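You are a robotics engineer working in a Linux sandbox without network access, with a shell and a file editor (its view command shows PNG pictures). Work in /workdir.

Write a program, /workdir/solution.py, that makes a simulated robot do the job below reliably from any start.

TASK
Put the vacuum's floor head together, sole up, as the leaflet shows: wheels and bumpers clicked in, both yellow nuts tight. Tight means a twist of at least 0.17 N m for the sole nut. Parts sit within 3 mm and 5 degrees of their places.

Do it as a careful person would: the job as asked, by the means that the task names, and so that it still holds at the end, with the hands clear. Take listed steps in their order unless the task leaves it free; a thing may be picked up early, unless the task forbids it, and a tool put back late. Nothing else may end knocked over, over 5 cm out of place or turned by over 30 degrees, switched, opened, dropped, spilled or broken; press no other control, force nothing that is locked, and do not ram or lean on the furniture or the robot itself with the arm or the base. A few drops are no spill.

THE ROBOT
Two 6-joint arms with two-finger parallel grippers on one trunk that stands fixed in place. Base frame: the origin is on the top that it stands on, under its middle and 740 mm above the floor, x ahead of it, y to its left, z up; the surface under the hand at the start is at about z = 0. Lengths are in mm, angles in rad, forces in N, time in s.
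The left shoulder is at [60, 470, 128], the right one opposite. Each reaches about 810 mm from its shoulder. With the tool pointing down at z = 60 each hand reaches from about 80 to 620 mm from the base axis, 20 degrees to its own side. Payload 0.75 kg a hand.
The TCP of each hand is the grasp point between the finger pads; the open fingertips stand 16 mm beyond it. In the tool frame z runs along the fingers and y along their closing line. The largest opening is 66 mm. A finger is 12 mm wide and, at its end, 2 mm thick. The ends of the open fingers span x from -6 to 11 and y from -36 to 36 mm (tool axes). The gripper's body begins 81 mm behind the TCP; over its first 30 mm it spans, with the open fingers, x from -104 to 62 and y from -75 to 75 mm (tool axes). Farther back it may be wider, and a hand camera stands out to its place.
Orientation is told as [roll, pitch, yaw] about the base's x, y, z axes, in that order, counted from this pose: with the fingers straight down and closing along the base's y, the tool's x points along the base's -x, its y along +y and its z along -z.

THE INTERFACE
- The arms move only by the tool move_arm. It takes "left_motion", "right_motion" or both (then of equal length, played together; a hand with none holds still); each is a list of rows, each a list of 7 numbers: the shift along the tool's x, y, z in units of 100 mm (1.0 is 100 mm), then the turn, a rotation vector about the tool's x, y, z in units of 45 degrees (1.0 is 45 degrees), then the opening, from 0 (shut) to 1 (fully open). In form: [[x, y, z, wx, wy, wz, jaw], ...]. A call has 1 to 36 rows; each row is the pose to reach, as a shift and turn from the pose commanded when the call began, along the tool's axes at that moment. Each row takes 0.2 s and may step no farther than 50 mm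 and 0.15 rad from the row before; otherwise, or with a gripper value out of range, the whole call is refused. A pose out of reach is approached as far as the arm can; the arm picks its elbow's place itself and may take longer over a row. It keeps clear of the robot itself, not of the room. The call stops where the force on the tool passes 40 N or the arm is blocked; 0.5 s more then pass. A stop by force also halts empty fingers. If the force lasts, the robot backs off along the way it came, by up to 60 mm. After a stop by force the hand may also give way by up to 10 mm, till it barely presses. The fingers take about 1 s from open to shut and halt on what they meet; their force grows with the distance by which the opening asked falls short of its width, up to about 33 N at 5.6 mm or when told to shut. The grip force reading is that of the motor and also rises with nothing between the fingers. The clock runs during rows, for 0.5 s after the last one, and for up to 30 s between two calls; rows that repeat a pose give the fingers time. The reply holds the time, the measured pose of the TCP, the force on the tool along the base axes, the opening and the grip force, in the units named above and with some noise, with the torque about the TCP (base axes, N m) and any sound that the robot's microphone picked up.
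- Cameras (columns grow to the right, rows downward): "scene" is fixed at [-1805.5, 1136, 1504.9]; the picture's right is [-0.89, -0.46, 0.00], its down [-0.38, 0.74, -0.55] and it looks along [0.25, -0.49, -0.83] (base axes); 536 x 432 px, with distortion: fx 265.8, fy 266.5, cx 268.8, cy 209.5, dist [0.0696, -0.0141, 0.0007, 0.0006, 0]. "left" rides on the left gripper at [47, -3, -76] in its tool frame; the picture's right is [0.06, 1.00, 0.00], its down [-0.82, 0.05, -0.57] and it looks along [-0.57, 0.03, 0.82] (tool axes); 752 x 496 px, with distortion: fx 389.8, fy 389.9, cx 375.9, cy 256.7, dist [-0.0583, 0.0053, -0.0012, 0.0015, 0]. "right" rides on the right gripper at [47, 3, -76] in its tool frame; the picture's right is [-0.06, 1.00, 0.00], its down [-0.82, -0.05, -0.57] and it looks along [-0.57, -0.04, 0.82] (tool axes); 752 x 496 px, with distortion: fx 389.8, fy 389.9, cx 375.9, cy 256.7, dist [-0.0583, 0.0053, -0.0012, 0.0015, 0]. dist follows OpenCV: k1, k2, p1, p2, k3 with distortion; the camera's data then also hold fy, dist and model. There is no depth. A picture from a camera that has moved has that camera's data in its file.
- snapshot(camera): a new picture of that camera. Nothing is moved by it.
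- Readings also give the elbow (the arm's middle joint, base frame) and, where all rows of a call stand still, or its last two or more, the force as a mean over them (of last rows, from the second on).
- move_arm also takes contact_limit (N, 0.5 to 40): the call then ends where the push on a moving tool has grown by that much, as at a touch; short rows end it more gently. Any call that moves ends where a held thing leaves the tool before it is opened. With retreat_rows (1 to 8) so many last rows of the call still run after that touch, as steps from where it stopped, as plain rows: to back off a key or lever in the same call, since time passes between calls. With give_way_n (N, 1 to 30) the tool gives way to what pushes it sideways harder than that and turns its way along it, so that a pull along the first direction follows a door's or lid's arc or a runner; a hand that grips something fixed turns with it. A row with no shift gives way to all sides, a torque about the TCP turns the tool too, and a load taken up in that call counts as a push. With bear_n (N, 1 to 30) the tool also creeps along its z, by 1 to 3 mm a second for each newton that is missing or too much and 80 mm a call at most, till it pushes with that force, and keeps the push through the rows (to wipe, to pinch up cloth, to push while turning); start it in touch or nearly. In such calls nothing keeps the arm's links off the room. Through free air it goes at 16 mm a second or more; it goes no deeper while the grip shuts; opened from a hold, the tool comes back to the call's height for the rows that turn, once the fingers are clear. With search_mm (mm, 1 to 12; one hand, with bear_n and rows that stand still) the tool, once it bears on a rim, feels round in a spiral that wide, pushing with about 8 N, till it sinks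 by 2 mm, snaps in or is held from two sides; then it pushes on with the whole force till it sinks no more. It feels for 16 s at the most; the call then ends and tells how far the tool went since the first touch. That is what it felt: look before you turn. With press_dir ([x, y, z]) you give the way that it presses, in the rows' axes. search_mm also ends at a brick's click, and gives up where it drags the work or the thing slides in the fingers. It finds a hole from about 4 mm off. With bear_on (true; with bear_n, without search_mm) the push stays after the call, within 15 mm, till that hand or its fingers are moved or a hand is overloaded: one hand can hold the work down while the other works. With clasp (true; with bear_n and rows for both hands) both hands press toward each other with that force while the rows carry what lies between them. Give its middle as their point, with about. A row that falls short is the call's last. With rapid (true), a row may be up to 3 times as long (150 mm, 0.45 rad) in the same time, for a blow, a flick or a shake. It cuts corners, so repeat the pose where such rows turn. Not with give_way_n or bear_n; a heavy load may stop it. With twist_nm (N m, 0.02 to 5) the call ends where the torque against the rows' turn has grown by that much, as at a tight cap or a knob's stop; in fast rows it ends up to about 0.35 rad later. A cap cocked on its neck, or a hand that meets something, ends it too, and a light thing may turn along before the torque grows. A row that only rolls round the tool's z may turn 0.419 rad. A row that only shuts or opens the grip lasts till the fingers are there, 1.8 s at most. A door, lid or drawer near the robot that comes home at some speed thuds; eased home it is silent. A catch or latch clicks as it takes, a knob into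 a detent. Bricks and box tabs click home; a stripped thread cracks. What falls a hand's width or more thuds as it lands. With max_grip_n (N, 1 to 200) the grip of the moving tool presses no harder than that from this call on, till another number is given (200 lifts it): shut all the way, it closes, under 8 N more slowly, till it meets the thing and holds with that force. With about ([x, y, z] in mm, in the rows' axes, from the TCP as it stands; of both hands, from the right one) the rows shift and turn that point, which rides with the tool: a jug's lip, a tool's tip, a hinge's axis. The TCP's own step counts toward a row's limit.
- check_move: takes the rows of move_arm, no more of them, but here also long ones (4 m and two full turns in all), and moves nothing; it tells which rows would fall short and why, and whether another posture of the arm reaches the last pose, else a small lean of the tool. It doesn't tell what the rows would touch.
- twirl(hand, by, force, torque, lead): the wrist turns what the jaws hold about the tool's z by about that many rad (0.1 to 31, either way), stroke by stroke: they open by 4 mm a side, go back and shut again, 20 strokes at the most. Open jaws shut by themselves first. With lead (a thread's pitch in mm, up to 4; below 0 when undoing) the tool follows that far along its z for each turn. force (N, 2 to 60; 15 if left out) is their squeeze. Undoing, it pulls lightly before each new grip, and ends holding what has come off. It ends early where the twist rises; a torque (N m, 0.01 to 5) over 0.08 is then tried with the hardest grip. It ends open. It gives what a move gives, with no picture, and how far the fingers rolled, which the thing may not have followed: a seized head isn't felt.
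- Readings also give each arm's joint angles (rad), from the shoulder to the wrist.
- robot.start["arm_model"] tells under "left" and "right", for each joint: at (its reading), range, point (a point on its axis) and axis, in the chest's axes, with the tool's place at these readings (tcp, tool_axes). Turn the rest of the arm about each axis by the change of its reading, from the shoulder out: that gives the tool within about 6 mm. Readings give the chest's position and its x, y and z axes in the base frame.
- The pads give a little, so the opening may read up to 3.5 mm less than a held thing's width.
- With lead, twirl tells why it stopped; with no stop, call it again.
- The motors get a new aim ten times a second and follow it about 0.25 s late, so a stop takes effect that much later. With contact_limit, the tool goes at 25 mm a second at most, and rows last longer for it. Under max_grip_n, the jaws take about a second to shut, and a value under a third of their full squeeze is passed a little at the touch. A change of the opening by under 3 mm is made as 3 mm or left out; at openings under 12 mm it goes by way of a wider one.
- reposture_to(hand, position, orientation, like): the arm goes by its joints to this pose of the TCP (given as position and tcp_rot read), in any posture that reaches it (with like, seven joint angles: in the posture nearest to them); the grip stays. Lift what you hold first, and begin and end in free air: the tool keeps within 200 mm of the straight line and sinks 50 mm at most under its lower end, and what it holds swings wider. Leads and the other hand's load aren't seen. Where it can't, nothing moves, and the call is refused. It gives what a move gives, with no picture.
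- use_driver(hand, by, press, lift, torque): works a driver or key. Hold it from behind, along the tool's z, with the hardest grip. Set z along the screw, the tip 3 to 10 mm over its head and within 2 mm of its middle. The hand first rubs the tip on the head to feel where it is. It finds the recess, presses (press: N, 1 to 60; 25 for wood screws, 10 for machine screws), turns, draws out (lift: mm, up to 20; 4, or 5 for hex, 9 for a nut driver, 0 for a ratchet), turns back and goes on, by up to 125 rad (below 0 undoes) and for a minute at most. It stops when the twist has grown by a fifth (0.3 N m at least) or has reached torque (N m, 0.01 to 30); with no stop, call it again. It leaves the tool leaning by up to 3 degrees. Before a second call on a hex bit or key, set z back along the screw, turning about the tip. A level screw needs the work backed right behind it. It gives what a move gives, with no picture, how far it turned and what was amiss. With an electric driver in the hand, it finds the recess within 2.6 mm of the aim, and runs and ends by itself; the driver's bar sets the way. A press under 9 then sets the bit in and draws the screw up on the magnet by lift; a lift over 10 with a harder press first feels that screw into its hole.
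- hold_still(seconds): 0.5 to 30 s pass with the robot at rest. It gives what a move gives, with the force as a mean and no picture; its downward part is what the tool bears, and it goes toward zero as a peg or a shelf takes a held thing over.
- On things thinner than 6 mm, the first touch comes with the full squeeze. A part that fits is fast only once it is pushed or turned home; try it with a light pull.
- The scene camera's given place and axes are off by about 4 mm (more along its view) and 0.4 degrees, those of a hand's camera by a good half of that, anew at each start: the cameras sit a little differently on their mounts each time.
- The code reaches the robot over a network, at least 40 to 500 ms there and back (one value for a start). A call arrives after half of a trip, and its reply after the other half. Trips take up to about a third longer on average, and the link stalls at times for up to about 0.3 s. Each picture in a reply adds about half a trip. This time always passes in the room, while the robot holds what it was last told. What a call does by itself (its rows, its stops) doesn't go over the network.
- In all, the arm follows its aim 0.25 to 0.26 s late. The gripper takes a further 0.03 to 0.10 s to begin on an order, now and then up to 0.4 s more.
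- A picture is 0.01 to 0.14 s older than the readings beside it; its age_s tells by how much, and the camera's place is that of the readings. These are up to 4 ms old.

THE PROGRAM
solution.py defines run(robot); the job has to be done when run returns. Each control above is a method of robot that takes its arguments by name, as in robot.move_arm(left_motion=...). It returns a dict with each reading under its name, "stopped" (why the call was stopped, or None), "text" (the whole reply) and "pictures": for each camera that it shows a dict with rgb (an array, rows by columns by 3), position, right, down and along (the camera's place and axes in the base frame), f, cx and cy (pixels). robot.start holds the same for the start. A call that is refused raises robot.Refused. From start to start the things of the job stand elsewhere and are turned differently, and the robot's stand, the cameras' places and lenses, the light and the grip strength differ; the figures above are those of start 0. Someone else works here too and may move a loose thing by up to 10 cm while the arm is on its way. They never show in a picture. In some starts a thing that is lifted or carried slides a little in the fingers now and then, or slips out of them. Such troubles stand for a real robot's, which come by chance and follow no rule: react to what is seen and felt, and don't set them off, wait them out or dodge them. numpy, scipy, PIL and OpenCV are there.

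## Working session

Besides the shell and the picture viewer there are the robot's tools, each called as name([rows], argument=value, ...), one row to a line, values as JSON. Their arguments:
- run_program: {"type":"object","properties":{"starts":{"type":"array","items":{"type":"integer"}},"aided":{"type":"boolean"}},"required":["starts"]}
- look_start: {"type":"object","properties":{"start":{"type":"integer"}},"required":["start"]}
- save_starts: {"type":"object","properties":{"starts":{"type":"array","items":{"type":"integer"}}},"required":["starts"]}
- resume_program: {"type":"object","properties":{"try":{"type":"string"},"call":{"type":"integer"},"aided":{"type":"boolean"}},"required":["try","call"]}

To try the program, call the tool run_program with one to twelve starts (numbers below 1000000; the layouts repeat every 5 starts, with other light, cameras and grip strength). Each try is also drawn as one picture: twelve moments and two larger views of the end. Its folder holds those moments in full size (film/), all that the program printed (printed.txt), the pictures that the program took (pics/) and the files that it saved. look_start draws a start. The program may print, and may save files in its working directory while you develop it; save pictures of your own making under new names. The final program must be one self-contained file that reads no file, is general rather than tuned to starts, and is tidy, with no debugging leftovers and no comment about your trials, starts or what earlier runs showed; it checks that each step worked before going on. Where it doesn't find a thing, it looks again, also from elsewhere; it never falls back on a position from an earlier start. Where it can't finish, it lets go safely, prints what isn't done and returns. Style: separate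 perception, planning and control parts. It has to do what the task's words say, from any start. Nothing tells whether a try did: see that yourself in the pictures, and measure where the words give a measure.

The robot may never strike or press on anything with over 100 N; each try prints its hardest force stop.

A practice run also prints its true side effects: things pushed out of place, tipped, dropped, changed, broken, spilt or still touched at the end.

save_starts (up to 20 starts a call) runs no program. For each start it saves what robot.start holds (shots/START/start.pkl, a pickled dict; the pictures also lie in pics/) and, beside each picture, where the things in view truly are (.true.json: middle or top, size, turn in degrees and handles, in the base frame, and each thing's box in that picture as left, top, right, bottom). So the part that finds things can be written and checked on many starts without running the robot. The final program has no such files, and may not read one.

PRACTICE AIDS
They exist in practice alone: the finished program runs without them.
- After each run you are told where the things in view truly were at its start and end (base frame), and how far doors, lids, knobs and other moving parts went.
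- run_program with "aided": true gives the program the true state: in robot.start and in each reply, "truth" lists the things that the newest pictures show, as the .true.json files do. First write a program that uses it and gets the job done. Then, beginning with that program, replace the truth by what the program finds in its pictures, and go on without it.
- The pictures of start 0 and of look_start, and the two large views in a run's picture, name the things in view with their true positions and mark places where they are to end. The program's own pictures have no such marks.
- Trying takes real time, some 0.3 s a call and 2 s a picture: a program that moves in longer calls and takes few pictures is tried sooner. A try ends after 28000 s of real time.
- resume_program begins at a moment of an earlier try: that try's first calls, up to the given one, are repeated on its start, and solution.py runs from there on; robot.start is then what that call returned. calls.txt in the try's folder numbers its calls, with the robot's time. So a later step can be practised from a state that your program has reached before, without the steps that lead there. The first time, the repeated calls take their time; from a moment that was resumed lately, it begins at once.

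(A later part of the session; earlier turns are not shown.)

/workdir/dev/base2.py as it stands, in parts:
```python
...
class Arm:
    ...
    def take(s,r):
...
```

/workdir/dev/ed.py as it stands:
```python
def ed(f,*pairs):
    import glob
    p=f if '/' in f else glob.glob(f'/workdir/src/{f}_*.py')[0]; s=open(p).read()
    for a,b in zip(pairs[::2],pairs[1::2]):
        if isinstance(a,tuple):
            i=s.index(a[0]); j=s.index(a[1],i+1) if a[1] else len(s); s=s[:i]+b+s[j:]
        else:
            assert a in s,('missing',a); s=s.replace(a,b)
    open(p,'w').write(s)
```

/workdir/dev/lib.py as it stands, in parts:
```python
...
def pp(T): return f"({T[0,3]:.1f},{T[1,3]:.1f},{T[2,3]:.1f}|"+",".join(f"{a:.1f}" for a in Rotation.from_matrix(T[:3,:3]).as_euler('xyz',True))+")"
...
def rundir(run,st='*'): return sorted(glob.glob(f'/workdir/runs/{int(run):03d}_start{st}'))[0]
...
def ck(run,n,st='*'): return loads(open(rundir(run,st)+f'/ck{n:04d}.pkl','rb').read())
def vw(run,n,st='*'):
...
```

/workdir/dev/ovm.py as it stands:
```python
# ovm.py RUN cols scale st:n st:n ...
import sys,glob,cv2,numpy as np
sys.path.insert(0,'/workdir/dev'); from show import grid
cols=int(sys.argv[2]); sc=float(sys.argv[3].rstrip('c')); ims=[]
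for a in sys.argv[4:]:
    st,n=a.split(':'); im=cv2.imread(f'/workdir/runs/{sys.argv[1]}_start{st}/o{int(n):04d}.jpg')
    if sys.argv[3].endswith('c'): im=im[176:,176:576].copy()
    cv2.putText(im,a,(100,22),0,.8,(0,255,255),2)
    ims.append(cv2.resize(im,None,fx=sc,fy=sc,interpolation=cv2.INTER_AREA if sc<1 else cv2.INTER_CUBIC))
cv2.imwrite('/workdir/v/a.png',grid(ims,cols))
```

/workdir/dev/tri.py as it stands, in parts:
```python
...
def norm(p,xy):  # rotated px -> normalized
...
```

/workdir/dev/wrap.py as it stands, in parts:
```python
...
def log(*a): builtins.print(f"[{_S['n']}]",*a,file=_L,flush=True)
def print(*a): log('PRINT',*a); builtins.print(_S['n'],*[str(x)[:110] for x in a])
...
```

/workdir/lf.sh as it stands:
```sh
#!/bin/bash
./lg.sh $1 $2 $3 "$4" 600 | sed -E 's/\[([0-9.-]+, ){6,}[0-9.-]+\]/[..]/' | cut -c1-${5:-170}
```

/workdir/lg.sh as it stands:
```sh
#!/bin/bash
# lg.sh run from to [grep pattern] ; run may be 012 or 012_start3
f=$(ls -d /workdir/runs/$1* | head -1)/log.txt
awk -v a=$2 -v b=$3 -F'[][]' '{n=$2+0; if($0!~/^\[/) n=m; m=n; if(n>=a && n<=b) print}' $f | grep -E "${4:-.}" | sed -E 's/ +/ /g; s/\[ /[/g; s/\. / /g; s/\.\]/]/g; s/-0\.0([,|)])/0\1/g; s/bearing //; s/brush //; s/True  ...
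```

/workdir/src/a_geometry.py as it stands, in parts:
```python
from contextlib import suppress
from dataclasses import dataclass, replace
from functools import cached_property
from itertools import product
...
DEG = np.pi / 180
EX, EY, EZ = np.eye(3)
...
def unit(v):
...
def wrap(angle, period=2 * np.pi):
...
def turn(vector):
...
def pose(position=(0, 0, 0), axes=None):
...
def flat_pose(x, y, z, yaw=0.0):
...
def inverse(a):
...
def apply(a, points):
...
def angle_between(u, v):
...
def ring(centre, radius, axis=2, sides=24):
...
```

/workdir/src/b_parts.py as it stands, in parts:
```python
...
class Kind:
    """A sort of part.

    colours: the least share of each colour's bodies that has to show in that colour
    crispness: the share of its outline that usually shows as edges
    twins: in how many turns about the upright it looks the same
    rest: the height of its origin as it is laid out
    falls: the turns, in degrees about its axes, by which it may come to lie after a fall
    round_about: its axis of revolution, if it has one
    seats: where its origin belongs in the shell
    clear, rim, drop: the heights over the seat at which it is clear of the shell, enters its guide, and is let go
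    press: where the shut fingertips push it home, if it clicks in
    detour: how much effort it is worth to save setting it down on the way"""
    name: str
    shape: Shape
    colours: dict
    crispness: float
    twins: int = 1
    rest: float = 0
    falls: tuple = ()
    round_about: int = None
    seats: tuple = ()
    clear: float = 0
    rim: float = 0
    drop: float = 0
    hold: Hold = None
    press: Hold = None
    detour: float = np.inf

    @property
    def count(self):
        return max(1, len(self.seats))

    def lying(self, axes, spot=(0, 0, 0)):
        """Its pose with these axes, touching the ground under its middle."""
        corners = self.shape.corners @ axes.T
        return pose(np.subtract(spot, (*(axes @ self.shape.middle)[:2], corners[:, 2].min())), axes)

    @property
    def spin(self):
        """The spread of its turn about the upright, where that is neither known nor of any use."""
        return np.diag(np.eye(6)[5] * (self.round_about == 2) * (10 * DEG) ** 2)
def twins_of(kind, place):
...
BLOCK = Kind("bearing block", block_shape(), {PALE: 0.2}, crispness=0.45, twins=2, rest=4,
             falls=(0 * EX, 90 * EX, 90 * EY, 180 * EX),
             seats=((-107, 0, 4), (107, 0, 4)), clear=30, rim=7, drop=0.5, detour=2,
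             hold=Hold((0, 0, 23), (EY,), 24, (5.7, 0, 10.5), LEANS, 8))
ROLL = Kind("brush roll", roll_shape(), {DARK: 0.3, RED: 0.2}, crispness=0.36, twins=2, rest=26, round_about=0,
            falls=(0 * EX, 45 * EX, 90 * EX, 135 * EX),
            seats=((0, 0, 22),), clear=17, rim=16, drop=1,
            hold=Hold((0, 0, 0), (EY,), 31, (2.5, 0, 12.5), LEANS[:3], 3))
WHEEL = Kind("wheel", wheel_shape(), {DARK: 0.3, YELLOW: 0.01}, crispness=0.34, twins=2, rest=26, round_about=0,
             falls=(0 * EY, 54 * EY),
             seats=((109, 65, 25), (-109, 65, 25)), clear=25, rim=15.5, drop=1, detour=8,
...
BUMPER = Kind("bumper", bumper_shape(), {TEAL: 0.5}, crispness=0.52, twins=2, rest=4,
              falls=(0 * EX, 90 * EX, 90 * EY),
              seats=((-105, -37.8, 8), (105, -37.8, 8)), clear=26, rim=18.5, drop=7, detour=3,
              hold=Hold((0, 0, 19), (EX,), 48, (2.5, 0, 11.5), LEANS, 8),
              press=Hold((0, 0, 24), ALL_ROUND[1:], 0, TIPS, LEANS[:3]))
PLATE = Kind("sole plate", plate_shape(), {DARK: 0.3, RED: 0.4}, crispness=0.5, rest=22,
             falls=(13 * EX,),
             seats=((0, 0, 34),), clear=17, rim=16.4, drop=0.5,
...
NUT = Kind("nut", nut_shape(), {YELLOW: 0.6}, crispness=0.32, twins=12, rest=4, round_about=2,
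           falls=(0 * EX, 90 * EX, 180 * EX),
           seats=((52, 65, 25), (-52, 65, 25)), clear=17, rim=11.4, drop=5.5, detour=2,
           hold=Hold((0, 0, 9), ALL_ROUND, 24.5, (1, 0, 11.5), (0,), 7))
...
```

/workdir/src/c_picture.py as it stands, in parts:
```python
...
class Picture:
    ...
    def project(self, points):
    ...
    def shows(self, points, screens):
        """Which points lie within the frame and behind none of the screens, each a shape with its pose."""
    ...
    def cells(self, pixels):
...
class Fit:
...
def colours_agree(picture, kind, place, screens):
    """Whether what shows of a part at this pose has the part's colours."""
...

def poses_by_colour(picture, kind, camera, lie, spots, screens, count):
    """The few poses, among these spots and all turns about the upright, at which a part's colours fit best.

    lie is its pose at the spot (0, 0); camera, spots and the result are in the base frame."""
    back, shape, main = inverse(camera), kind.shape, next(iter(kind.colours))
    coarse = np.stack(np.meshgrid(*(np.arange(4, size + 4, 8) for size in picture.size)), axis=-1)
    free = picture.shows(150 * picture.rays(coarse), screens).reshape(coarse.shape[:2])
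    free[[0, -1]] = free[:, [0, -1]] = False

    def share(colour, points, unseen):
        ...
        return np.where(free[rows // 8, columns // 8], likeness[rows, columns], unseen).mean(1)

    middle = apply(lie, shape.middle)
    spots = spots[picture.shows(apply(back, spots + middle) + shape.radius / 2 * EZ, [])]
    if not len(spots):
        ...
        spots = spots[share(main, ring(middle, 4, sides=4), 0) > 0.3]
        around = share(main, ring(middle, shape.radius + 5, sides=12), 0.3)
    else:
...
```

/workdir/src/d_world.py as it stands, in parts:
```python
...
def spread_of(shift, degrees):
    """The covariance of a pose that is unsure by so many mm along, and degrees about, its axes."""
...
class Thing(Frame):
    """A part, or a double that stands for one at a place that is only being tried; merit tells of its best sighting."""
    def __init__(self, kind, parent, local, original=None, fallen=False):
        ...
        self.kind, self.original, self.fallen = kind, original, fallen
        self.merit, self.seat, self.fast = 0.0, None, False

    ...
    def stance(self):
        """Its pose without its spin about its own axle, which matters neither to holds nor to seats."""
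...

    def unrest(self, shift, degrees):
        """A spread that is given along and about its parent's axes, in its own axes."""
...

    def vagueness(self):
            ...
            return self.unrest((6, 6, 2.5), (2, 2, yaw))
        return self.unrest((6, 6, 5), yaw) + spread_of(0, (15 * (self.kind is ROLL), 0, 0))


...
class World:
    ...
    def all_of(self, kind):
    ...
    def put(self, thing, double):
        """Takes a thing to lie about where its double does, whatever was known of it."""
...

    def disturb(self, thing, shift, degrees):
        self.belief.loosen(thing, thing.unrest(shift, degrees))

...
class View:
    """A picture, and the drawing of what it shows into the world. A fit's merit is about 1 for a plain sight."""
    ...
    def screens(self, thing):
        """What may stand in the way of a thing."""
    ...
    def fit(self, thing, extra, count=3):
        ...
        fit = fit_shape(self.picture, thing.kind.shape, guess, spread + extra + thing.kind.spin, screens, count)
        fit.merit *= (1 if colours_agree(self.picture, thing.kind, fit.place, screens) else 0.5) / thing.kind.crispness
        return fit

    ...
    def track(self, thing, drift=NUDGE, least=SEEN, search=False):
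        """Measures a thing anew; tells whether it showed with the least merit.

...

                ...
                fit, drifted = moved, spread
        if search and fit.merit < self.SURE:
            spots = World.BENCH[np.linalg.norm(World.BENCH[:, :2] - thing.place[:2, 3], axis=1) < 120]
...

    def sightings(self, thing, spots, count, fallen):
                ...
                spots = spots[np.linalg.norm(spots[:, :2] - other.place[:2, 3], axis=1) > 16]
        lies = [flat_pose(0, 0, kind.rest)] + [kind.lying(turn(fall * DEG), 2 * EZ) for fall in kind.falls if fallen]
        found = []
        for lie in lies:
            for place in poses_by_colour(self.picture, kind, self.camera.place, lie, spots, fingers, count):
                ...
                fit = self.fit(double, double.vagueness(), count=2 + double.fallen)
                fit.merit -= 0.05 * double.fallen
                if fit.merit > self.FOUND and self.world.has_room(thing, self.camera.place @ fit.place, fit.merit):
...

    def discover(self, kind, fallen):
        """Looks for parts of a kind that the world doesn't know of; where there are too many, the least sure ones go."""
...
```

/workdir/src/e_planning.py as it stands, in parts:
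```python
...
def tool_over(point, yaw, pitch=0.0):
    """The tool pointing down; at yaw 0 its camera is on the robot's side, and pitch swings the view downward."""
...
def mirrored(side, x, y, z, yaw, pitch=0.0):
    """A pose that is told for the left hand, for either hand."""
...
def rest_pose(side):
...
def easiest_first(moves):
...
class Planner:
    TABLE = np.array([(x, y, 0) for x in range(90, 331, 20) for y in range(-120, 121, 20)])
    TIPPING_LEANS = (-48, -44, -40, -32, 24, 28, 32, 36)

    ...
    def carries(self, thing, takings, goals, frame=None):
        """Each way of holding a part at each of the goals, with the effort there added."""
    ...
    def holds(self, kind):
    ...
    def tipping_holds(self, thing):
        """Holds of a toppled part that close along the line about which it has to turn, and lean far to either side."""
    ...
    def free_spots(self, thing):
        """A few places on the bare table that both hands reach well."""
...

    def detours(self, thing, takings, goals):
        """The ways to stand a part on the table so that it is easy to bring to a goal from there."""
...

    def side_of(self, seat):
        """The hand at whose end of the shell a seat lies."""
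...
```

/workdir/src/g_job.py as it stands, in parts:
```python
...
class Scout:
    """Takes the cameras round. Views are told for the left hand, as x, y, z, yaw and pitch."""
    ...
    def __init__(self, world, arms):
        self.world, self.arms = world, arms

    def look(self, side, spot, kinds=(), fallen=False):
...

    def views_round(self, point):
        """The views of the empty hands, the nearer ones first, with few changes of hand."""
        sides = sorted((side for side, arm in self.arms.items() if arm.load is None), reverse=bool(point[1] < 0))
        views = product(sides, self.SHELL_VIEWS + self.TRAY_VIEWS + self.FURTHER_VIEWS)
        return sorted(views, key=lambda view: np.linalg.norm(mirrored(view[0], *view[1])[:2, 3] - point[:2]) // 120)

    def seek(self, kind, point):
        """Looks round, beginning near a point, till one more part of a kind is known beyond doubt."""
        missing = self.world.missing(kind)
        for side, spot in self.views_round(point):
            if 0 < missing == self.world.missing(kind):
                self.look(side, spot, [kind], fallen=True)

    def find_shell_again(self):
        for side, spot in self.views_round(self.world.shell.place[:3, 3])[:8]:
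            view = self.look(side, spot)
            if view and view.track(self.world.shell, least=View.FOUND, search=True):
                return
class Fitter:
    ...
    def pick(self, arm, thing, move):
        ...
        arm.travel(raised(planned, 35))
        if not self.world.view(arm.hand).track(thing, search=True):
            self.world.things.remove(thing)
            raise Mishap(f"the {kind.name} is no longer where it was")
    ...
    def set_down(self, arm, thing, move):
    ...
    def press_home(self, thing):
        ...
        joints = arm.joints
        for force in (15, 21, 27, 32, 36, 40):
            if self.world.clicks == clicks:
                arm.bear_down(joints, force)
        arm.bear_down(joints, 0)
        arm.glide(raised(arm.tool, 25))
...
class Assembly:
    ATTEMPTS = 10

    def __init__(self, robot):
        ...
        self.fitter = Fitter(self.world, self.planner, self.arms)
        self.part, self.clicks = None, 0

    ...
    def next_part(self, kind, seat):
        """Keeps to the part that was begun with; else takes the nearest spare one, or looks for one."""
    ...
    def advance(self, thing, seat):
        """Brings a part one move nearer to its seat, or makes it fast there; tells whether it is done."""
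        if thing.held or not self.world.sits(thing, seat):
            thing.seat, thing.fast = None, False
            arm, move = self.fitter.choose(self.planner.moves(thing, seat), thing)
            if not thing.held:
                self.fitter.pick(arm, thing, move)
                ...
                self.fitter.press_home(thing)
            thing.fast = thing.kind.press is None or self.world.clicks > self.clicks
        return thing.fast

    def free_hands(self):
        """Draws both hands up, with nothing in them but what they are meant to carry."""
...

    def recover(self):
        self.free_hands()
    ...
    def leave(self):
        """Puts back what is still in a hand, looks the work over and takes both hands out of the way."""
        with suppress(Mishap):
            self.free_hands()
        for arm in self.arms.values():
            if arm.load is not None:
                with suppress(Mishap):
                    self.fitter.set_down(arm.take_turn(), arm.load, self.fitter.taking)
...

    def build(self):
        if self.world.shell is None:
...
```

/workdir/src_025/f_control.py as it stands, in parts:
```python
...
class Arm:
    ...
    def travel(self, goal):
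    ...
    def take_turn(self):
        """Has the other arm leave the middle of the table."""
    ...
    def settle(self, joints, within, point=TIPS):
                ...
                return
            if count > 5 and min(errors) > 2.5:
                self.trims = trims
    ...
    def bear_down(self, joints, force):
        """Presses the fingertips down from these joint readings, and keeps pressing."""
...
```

```bash
cd /workdir && cat > /tmp/t3.py <<'EOF'
exec(open('/workdir/dev/lib.py').read())
import re
R=[]
for run,st in [(26,23),(26,25),(26,21),(26,22),(25,10),(25,11),(25,12),(25,13),(25,15),(25,16),(25,17),(25,18)]:
    d=rundir(run,st); ns=sorted({int(m[1]) for m in re.finditer(r'\[(\d+)\] +track nut True',open(d+'/log.txt').read())})
    out=[]
    for n in ns[:14]+ns[14::6]:
        v=vw(run,n,st)
        for t in v.world.all_of(NUT):
            f=v.fit(t,t.unrest(2,2),1)
            if f.merit<.7: continue
            P=v.picture; eye=unit(inverse(f.place)[:3,3]-NUT.shape.middle)
            if abs(eye[2])<.4: continue
            z=13.2*(eye[2]>0)
            pts=[apply(f.place,np.vstack([ring((0,0,z),r,sides=12) for r in rs])) for rs in ((1,2.5),(6,8))]
            if not P.shows(np.vstack(pts),v.screens(t)).all(): continue
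            a,b=[P.rgb[P.cells(P.project(p))].sum(1) for p in pts]
            out.append(f'{np.percentile(a,25)/np.median(b):.2f}')
    print(run,st,*out)
EOF
time python3 /tmp/t3.py
```

```text
26 23 0.99 1.00 1.00 0.99 1.00 0.99 0.99 0.98 1.00 0.19 0.27 0.24 0.24 0.28 0.32 0.28 0.28 0.28 0.27 0.23 0.30 0.35 0.36 0.40 0.32 0.30 0.27 0.41 0.40 0.33 0.44 0.39 0.31 0.27 0.34 0.35 0.31 0.33 0.23 0.17 0.16 0.14 0.13 0.20 0.33 0.16 0.16 0.16
26 25 0.98 0.99 0.99 1.00 0.99 0.99 0.93 0.99 0.26 0.40 0.39 0.39 0.39 0.37 0.40 0.38 0.40 0.41 0.41 0.43 0.45 0.46 0.47 0.40 0.38 0.41 0.42 0.40 0.44 0.45 0.43 0.44 0.43 1.03 1.00 1.01 1.01 0.99 1.00 1.00 1.00 1.00
26 21 0.99 1.01 1.00 1.00 0.99 1.00 0.99 0.99 0.99 1.00 0.99 0.99 1.01 0.98 1.00 1.00 0.99 0.98 1.01 1.01 1.01 0.99 1.01 1.01 1.01 1.00 0.99 0.97
26 22 0.99 0.99 1.00 1.00 0.99 0.99 1.01 0.99 0.97 0.99 1.02 1.00 1.01 0.98 0.99 1.00 1.01 1.00 0.99 0.99 1.01 1.02 1.01 1.01 1.00
25 10 0.99 1.00 0.99 1.00 0.98 1.04 1.04 1.02 1.00 1.00 1.00 0.99 1.00 0.99 1.00 1.01 1.02 0.99 1.00 1.00 1.00
25 11 1.00 0.99 0.99 0.99 0.99 0.99 0.99 0.98 0.99 1.00 0.99 1.00 0.99 0.99 0.99 1.00 1.00 1.00 1.03 1.03 1.01 1.00 1.01 1.03 0.98 1.00 0.99 0.99 1.01 0.99 1.01
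25 12 0.99 0.99 1.00 0.99 1.01 1.00 1.00 1.03 0.99 0.93 0.99 0.99 0.98 0.97 1.00 0.98 0.99 0.98 0.98 1.01 1.02 1.02 0.99 0.98
25 13 0.99 0.97 0.98 0.99 1.00 0.99 1.01 1.05 1.05 1.04 0.98 0.96 0.98 0.99 0.99 0.98 0.98 0.99 0.97 0.98 0.99 1.00 0.99 1.03 1.02 1.00
25 15 0.99 1.00 1.00 0.99 0.95 1.05 1.05 1.03 0.99 1.00 1.02 1.00 1.00 1.00 0.99 1.01 1.00 1.00 0.99 1.01 0.98 0.98 1.02 0.99
25 16 1.00 1.00 1.00 0.99 1.00 1.00 0.99 1.00 0.99 1.00 1.02 1.02 0.99 0.99 1.00 1.00 1.00 0.99 0.98 1.01 1.02 1.03 1.02 0.99 0.99
25 17 0.99 0.99 0.99 0.99 1.01 1.04 1.03 1.05 0.99 1.00 1.00 1.00 0.99 1.00 0.99 0.99 0.99 0.98 1.07 1.03 1.03 1.03
25 18 0.99 1.00 0.99 1.00 0.99 0.99 1.00 1.05 1.03 1.05 0.99 0.98 0.99 0.99 0.99 0.97 0.98 0.99 0.98 0.97 0.97 1.02 1.02 1.02 1.00
real	1m15.700s
user	1m11.499s
sys	0m1.312s
```

```bash
cd /workdir && python3 - <<'EOF'
exec(open('/workdir/dev/ed.py').read())
ed('b','''    round_about: its axis of revolution''','''    steady: the tilt, in degrees, from which it surely falls back onto its foot
    bore: the heights of its bored face and of its closed one, where nothing else tells them apart
    round_about: its axis of revolution''',
'''    round_about: int = None''','''    steady: float = 19
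    bore: tuple = ()
    round_about: int = None''',
'''falls=(0 * EX, 90 * EX, 180 * EX),''','''falls=(0 * EX, 90 * EX, 180 * EX), steady=40, bore=(0, 13.2),''')
ed('c','''def poses_by_colour(''','''def bore_agrees(picture, kind, place, screens):
    """Whether the face that a part turns to the camera is dark in the middle just if it is the bored one."""
    rise = unit(inverse(place)[:3, 3] - kind.shape.middle)[2]
    if not kind.bore or abs(rise) < 0.35:
        return True
    points = apply(place, np.vstack([ring(EZ * kind.bore[int(rise > 0)], radius, sides=12) for radius in (1, 2.5, 6, 8)]))
    inner, outer = picture.rgb[picture.cells(picture.project(points))].sum(1).reshape(2, -1)
    return not picture.shows(points, screens).all() or (np.percentile(inner, 25) < 0.72 * np.median(outer)) == (rise < 0)


def poses_by_colour(''',
'''around = share(main, ring(middle, shape.radius + 5, sides=12), 0.3)''','''around = 2 * share(main, ring(middle, shape.radius + 5, sides=12), 0.25)''')
ed('d','''        fit.merit *= (1 if colours_agree(self.picture, thing.kind, fit.place, screens) else 0.5) / thing.kind.crispness
''','''        fit.merit /= thing.kind.crispness
        for agrees, discount in ((colours_agree, 0.7), (bore_agrees, 0.5)):
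            fit.merit *= 1 if agrees(self.picture, thing.kind, fit.place, screens) else discount
''',
'''        if search and fit.merit < self.SURE:''','''        if search and (fit.merit < self.SURE or thing.tilt > 5 * DEG):''',
'''    def unrest(self, shift, degrees):''','''    @property
    def tilt(self):
        return angle_between(self.stance[:3, 2], EZ)

    def unrest(self, shift, degrees):''',
'''        return self.unrest((6, 6, 5), yaw) + spread_of(0, (15 * (self.kind is ROLL), 0, 0))''',
'''        return self.unrest((6, 6, 5), yaw) + (self.kind is ROLL) * spread_of((20, 5, 5), (15, 5, 5))''',
'''self.merit, self.seat, self.fast = 0.0, None, False''','''self.merit, self.seat, self.fast = 0.0, None, False''',
'''    def disturb(self, thing, shift, degrees):''','''    def turn_over(self, thing):
        """Takes a part that looks the same either way up to stand on its head."""
        self.put(thing, Thing(thing.kind, None, thing.place @ pose(2 * thing.kind.shape.middle, turn(np.pi * EX))))

    def disturb(self, thing, shift, degrees):''')
ed('e','TIPPING_LEANS = (-48, -44, -40, -32, 24, 28, 32, 36)','TIPPING_LEANS = (-48, -44, -40, -32, -16, 0, 16, 24, 28, 32, 36)',
('    def detours(self','    def side_of('),'''    def seatings(self, thing, takings, seat):
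        """The ways to set a part into its seat."""
        fitting = [taking for taking in takings if abs(taking.width - thing.kind.hold.width) < 5 and taking.hold[2, 2] < -0.75]
        return self.carries(thing, fitting, twins_of(thing.kind, pose(seat)), self.world.shell)

    def rightings(self, thing, takings, spots):
        """The ways to turn a toppled part and set it down so that it tips onto its foot or, from its head, onto its side."""
        moves, upended = [], thing.tilt > 120 * DEG or thing.held
        for taking, yaw, lean in product(takings, range(0, 360, 45), self.TIPPING_LEANS):
            axes = tool_over(EZ, yaw, lean)[:3, :3] @ taking.hold[:3, :3].T
            tilt = angle_between(axes[:, 2], EZ) / DEG
            if tilt < thing.kind.steady or upended and 70 < tilt < 110:
                risky = replace(taking, effort=taking.effort + abs(wrap(tilt, 90)) / 4 + 20 * (tilt > 45))
                moves += self.carries(thing, [risky], [thing.kind.lying(axes, spot) for spot in spots])
        return easiest_first(moves)

    def ways(self, thing, holds, finish, axes, spots):
        """The moves that finish makes of the holds; where they are awkward, also those that first lay the part,
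        with these axes or turned about the upright, at a spot where it is easier to take."""
        takings = self.takings(thing, holds)
        moves = finish(takings)
        if takings and min((move.effort for move in moves), default=np.inf) > thing.kind.detour:
            onward = easiest_first(move for hold in holds for move in finish([hold])[:1])
            for spot, yaw in product(spots, range(0, 360, 45)):
                stand = thing.kind.lying(turn(EZ * yaw * DEG) @ axes, spot)
                for later in self.carries(thing, onward[:12], [stand])[:1]:
                    moves += [replace(move, effort=move.effort + later.effort + thing.kind.detour)
                              for move in self.carries(thing, takings, [stand])]
        return easiest_first(moves)

    def moves(self, thing, seat):
        """The ways to bring a part to its seat, or one step nearer to it."""
        spots = self.free_spots(thing)
        return (self.ways(thing, self.holds(thing.kind), partial(self.seatings, thing, seat=seat), np.eye(3), spots)
                or self.ways(thing, self.tipping_holds(thing), partial(self.rightings, thing, spots=spots),
                             thing.stance[:3, :3], spots))

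''')
ed('a','from functools import cached_property','from functools import cached_property, partial','from contextlib','from collections import Counter\nfrom contextlib')
ed('g','''        self.world, self.arms = world, arms
''','''        self.world, self.arms, self.searches = world, arms, Counter()
''',
('    def views_round(','    def find_shell_again('),'''    def views_round(self, point):
        """The views of the empty hands, the nearer and less used ones first, with few changes of hand."""
        def rank(view):
            return np.linalg.norm(mirrored(view[0], *view[1])[:2, 3] - point[:2]) // 120 + self.searches[view] / 2

        sides = sorted((side for side, arm in self.arms.items() if arm.load is None), reverse=bool(point[1] < 0))
        return sorted(product(sides, self.SHELL_VIEWS + self.TRAY_VIEWS + self.FURTHER_VIEWS), key=rank)

    def seek(self, kind, point):
        """Looks round, beginning near a point, till one more part of a kind is known beyond doubt."""
        missing = self.world.missing(kind)
        for view in self.views_round(point):
            if 0 < missing == self.world.missing(kind):
                self.searches[view] += 1
                self.look(*view, [kind], fallen=True)

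''',
'''        if not self.world.view(arm.hand).track(thing, search=True):
            self.world.things.remove(thing)''','''        if not self.world.view(arm.hand).track(thing, least=View.FOUND, search=True):
            self.world.things.remove(thing)''',
'''        for force in (15, 21, 27, 32, 36, 40):
            if self.world.clicks == clicks:
                arm.bear_down(joints, force)
''','''        with suppress(Mishap):
            for force in (15, 21, 27, 32, 36, 40):
                if self.world.clicks == clicks:
                    arm.bear_down(joints, force)
''',
'ATTEMPTS = 10','ATTEMPTS = 14',
'self.part, self.clicks = None, 0','self.part, self.clicks, self.toppled = None, 0, False',
'''            thing.seat, thing.fast = None, False
''','''            thing.seat, thing.fast = None, False
            self.toppled |= thing.tilt > 60 * DEG
''',
'''            thing.fast = thing.kind.press is None or self.world.clicks > self.clicks
''','''            thing.fast = thing.kind.press is None or self.world.clicks > self.clicks
''',
('    def recover(self):','    def build('),'''    def put_back(self):
        for arm in self.arms.values():
            if arm.load is not None:
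                with suppress(Mishap):
                    self.fitter.set_down(arm.take_turn(), arm.load, self.fitter.taking)

    def recover(self, afresh):
        """Gets ready for another try; to begin afresh, a loose part is put back and has to be found anew."""
        self.free_hands()
        if afresh:
            self.put_back()
            if self.part in self.world.things and self.part.seat is None and not self.part.held:
                self.world.things.remove(self.part)
        self.scout.find_shell_again()

    def fill(self, kind, seat):
        """Works at one seat till its part is fast; tells whether a part is in it, so that the job can go on."""
        self.part, self.clicks, self.toppled, mishaps, loose = None, self.world.clicks, False, 0, 0
        for _ in range(self.ATTEMPTS):
            try:
                if mishaps:
                    self.recover(afresh=mishaps % 2 == 0)
                if self.next_part(kind, seat) is None:
                    print(f"No {kind.name} was found.")
                    return False
                fast, mishaps = self.advance(self.part, seat), 0
                loose += self.part.seat == seat
                if fast or loose == 3:
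                    return True
                if kind is BUMPER and self.toppled and self.part.seat == seat:
                    self.world.turn_over(self.part)
            except Mishap as mishap:
                print(f"Trying again, as {mishap}.")
                mishaps += 1
        return False

    def leave(self):
        """Puts back what is still in a hand, looks the work over and takes both hands out of the way."""
        with suppress(Mishap):
            self.free_hands()
        self.put_back()
        for arm in self.arms.values():
            self.scout.look(arm.side, Scout.SHELL_VIEWS[0])
            with suppress(Mishap):
                arm.travel(rest_pose(arm.side))

''')
ed('f','if count > 5 and min(errors) > 2.5:','if count > 5 and min(errors[-7:]) > 2.5:')
EOF
cat > /tmp/t4.py <<'EOF'
exec(open('/workdir/dev/lib.py').read())
for st,n in [(26,64),(31,66),(31,69),(32,70),(27,61),(24,63),(24,66),(30,69),(30,72)]:
    v=vw(26,n,st); W=v.world; W.things=[t for t in W.things if t.kind is not BLOCK]; t0=time.time(); v.discover(BLOCK,True)
    print(st,n,[(pp(t.place),round(t.merit,2)) for t in W.all_of(BLOCK)],round(time.time()-t0,1))
for st,n,K in [(23,494,NUT),(28,142,ROLL)]:
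    v=vw(26,n,st); W=v.world; W.things=[t for t in W.things if t.kind is not K]; t0=time.time(); v.discover(K,True)
    print(st,n,[(pp(t.place),round(t.merit,2)) for t in W.all_of(K)],round(time.time()-t0,1),[(t['centre'],t['yaw']) for t in v.c['truth'] if t['name'].endswith(K.name)])
    if K is NUT:
        t=max(W.all_of(K),key=lambda t:t.tilt); t0=time.time(); M=Planner(W).moves(t,K.seats[0]); print(len(M),round(time.time()-t0,1),[(m.side,round(m.effort,1),pp(m.goal)) for m in M[:3]])
for st,n in [(26,98),(32,104),(30,169)]:
    job=ck(26,n,st); W=job.world; t=max([t for t in W.all_of(BLOCK) if not t.fast],key=lambda t:t.tilt); t0=time.time(); M=job.planner.moves(t,BLOCK.seats[0]); print(st,pp(t.place),len(M),round(time.time()-t0,1),[(m.side,round(m.effort,1),pp(m.goal)) for m in M[:2]])
EOF
python3 /tmp/t4.py
```

```text
26 64 [('(73.0,262.8,8.6|116.4,88.6,-157.1)', np.float64(1.35)), ('(42.5,330.9,3.5|-0.5,-0.2,86.0)', np.float64(1.23))] 5.1
31 66 [('(42.3,331.2,3.3|-0.5,-0.3,86.1)', np.float64(1.11))] 4.0
31 69 [('(29.5,284.3,15.5|111.3,1.2,95.6)', np.float64(1.23)), ('(42.7,331.1,3.5|-0.3,-0.3,86.4)', np.float64(1.18))] 5.1
32 70 [('(68.1,260.6,7.9|120.8,88.8,-139.4)', np.float64(1.44)), ('(36.6,330.3,3.4|-0.8,-0.3,86.5)', np.float64(1.11))] 4.8
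27 61 [('(35.8,330.0,3.4|-0.3,-0.3,86.4)', np.float64(1.16))] 3.5
24 63 [('(37.4,329.5,3.5|-0.2,0.2,88.6)', np.float64(1.23)), ('(89.0,204.4,3.7|0.1,0.3,99.0)', np.float64(1.09))] 4.1
24 66 [('(160.7,374.8,13.6|88.5,19.4,-85.0)', np.float64(0.88)), ('(237.8,378.3,13.8|89.8,-19.1,93.9)', np.float64(0.7))] 4.7
30 69 [('(38.8,329.3,3.5|0.2,0.3,87.3)', np.float64(1.1))] 3.4
30 72 [('(77.6,206.4,3.3|0.1,-0.1,99.8)', np.float64(1.29))] 1.6
23 494 [('(236.6,-349.2,14.0|174.5,-5.6,-4.3)', np.float64(1.11)), ('(125.3,-325.3,0.9|-7.4,3.2,-0.6)', np.float64(1.05))] 2.4 [([126.0, -325.0, 11.0], 83.0), ([236.0, -349.0, 11.0], 43.0)]
258 2.4 [('right', np.float64(27.6), '(269.4,-86.5,14.1|171.0,-81.6,93.6)'), ('right', np.float64(27.6), '(265.0,-84.2,14.1|171.0,-81.6,48.6)'), ('right', np.float64(27.8), '(270.6,-86.5,14.1|98.5,-1.4,-174.6)')]
28 142 [('(49.2,146.2,22.5|130.8,2.6,-178.9)', np.float64(0.88))] 22.6 [([128.0, 148.0, 39.0], 2.0)]
26 (73.3,262.7,8.6|120.7,88.6,-152.8) 60 0.8 [('left', np.float64(11.0), '(290.9,14.5,6.6|120.7,88.6,27.2)'), ('left', np.float64(11.0), '(290.9,54.5,6.6|120.7,88.6,27.2)')]
32 (67.9,260.3,8.3|119.6,88.6,-140.8) 127 0.7 [('left', np.float64(10.7), '(272.4,65.7,6.6|119.6,88.6,-140.8)'), ('left', np.float64(10.7), '(272.4,25.7,6.6|119.6,88.6,-140.8)')]
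30 (373.7,241.1,17.4|124.6,-12.7,-107.0) 301 1.5 [('left', np.float64(23.2), '(279.8,10.2,13.1|83.4,-15.2,46.7)'), ('left', np.float64(23.2), '(259.8,50.2,13.1|83.4,-15.2,46.7)')]
```

```bash
cd /workdir && python3 - <<'EOF'
exec(open('/workdir/dev/ed.py').read())
ed('b','falls: the turns, in degrees about its axes, by which','falls: the turns, in degrees about x and then y, by which',
'(0 * EX, 90 * EX, 90 * EY, 180 * EX)','((0, 0), (90, 0), (0, 90), (180, 0))',
'(0 * EX, 45 * EX, 90 * EX, 135 * EX)','tuple(product((0, 45, 90, 135), (0, 15)))',
'(0 * EY, 54 * EY)','((0, 0), (0, 54))',
'(0 * EX, 90 * EX, 90 * EY)','((0, 0), (90, 0), (0, 90))',
'(13 * EX,)','((13, 0),)',
'(0 * EX, 90 * EX, 180 * EX)','((0, 0), (90, 0), (180, 0))')
ed('d','''        lies = [flat_pose(0, 0, kind.rest)] + [kind.lying(turn(fall * DEG), 2 * EZ) for fall in kind.falls if fallen]
''','''        lies = [flat_pose(0, 0, kind.rest)]
        lies += [kind.lying(turn(EY * y * DEG) @ turn(EX * x * DEG), 2 * EZ) for x, y in kind.falls if fallen]
''','fit.merit -= 0.05 * double.fallen','fit.merit -= 0.12 * double.fallen',
'self.unrest((6, 6, 5), yaw) + (self.kind is ROLL) * spread_of((20, 5, 5), (15, 5, 5))','self.unrest((6, 6, 5), (5, 5, yaw)) + (self.kind is ROLL) * spread_of((15, 0, 0), (15, 0, 0))')
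EOF
sed -i 's/round(t.merit,2)/round(float(t.merit),2)/g; s/round(m.effort,1)/round(float(m.effort),1)/g' /tmp/t4.py; python3 /tmp/t4.py | head -12
```

```text
26 64 [('(73.0,262.8,8.6|112.3,88.8,-161.3)', 1.3), ('(42.5,330.9,3.5|-0.5,-0.2,86.0)', 1.23)] 4.7
31 66 [('(42.3,331.2,3.3|-0.5,-0.3,86.1)', 1.11)] 3.5
31 69 [('(42.8,331.1,3.5|-0.3,-0.2,86.4)', 1.18), ('(44.3,285.9,3.8|-0.7,-0.1,94.7)', 1.16)] 4.6
32 70 [('(68.1,260.6,7.9|114.9,89.0,-145.4)', 1.36), ('(36.6,330.3,3.4|-0.8,-0.3,86.5)', 1.11)] 4.5
27 61 [('(35.8,330.0,3.4|-0.3,-0.3,86.4)', 1.16)] 3.3
24 63 [('(37.4,329.5,3.5|-0.2,0.2,88.6)', 1.23), ('(89.0,204.4,3.7|0.1,0.3,99.0)', 1.09)] 3.8
24 66 [] 4.5
30 69 [('(38.8,329.3,3.5|0.2,0.3,87.3)', 1.1)] 2.9
30 72 [('(77.6,206.4,3.3|0.1,-0.1,99.8)', 1.29)] 1.4
23 494 [('(236.7,-349.6,14.0|178.3,-3.4,-5.5)', 1.1), ('(125.9,-323.5,3.4|-0.4,0.2,-0.4)', 0.95)] 2.3 [([126.0, -325.0, 11.0], 83.0), ([236.0, -349.0, 11.0], 43.0)]
273 2.4 [('right', 28.1, '(269.8,-86.5,14.5|177.8,-79.4,90.5)'), ('right', 28.2, '(265.3,-84.5,14.5|177.8,-79.4,45.5)'), ('right', 28.3, '(270.4,-86.5,14.1|98.3,-0.6,-176.6)')]
28 142 [('(45.2,146.2,21.8|127.3,2.8,-179.0)', 0.8)] 40.6 [([128.0, 148.0, 39.0], 2.0)]
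```

```bash
cd /workdir && python3 build.py --main dev/drop.py
```

```text
(no output)
```

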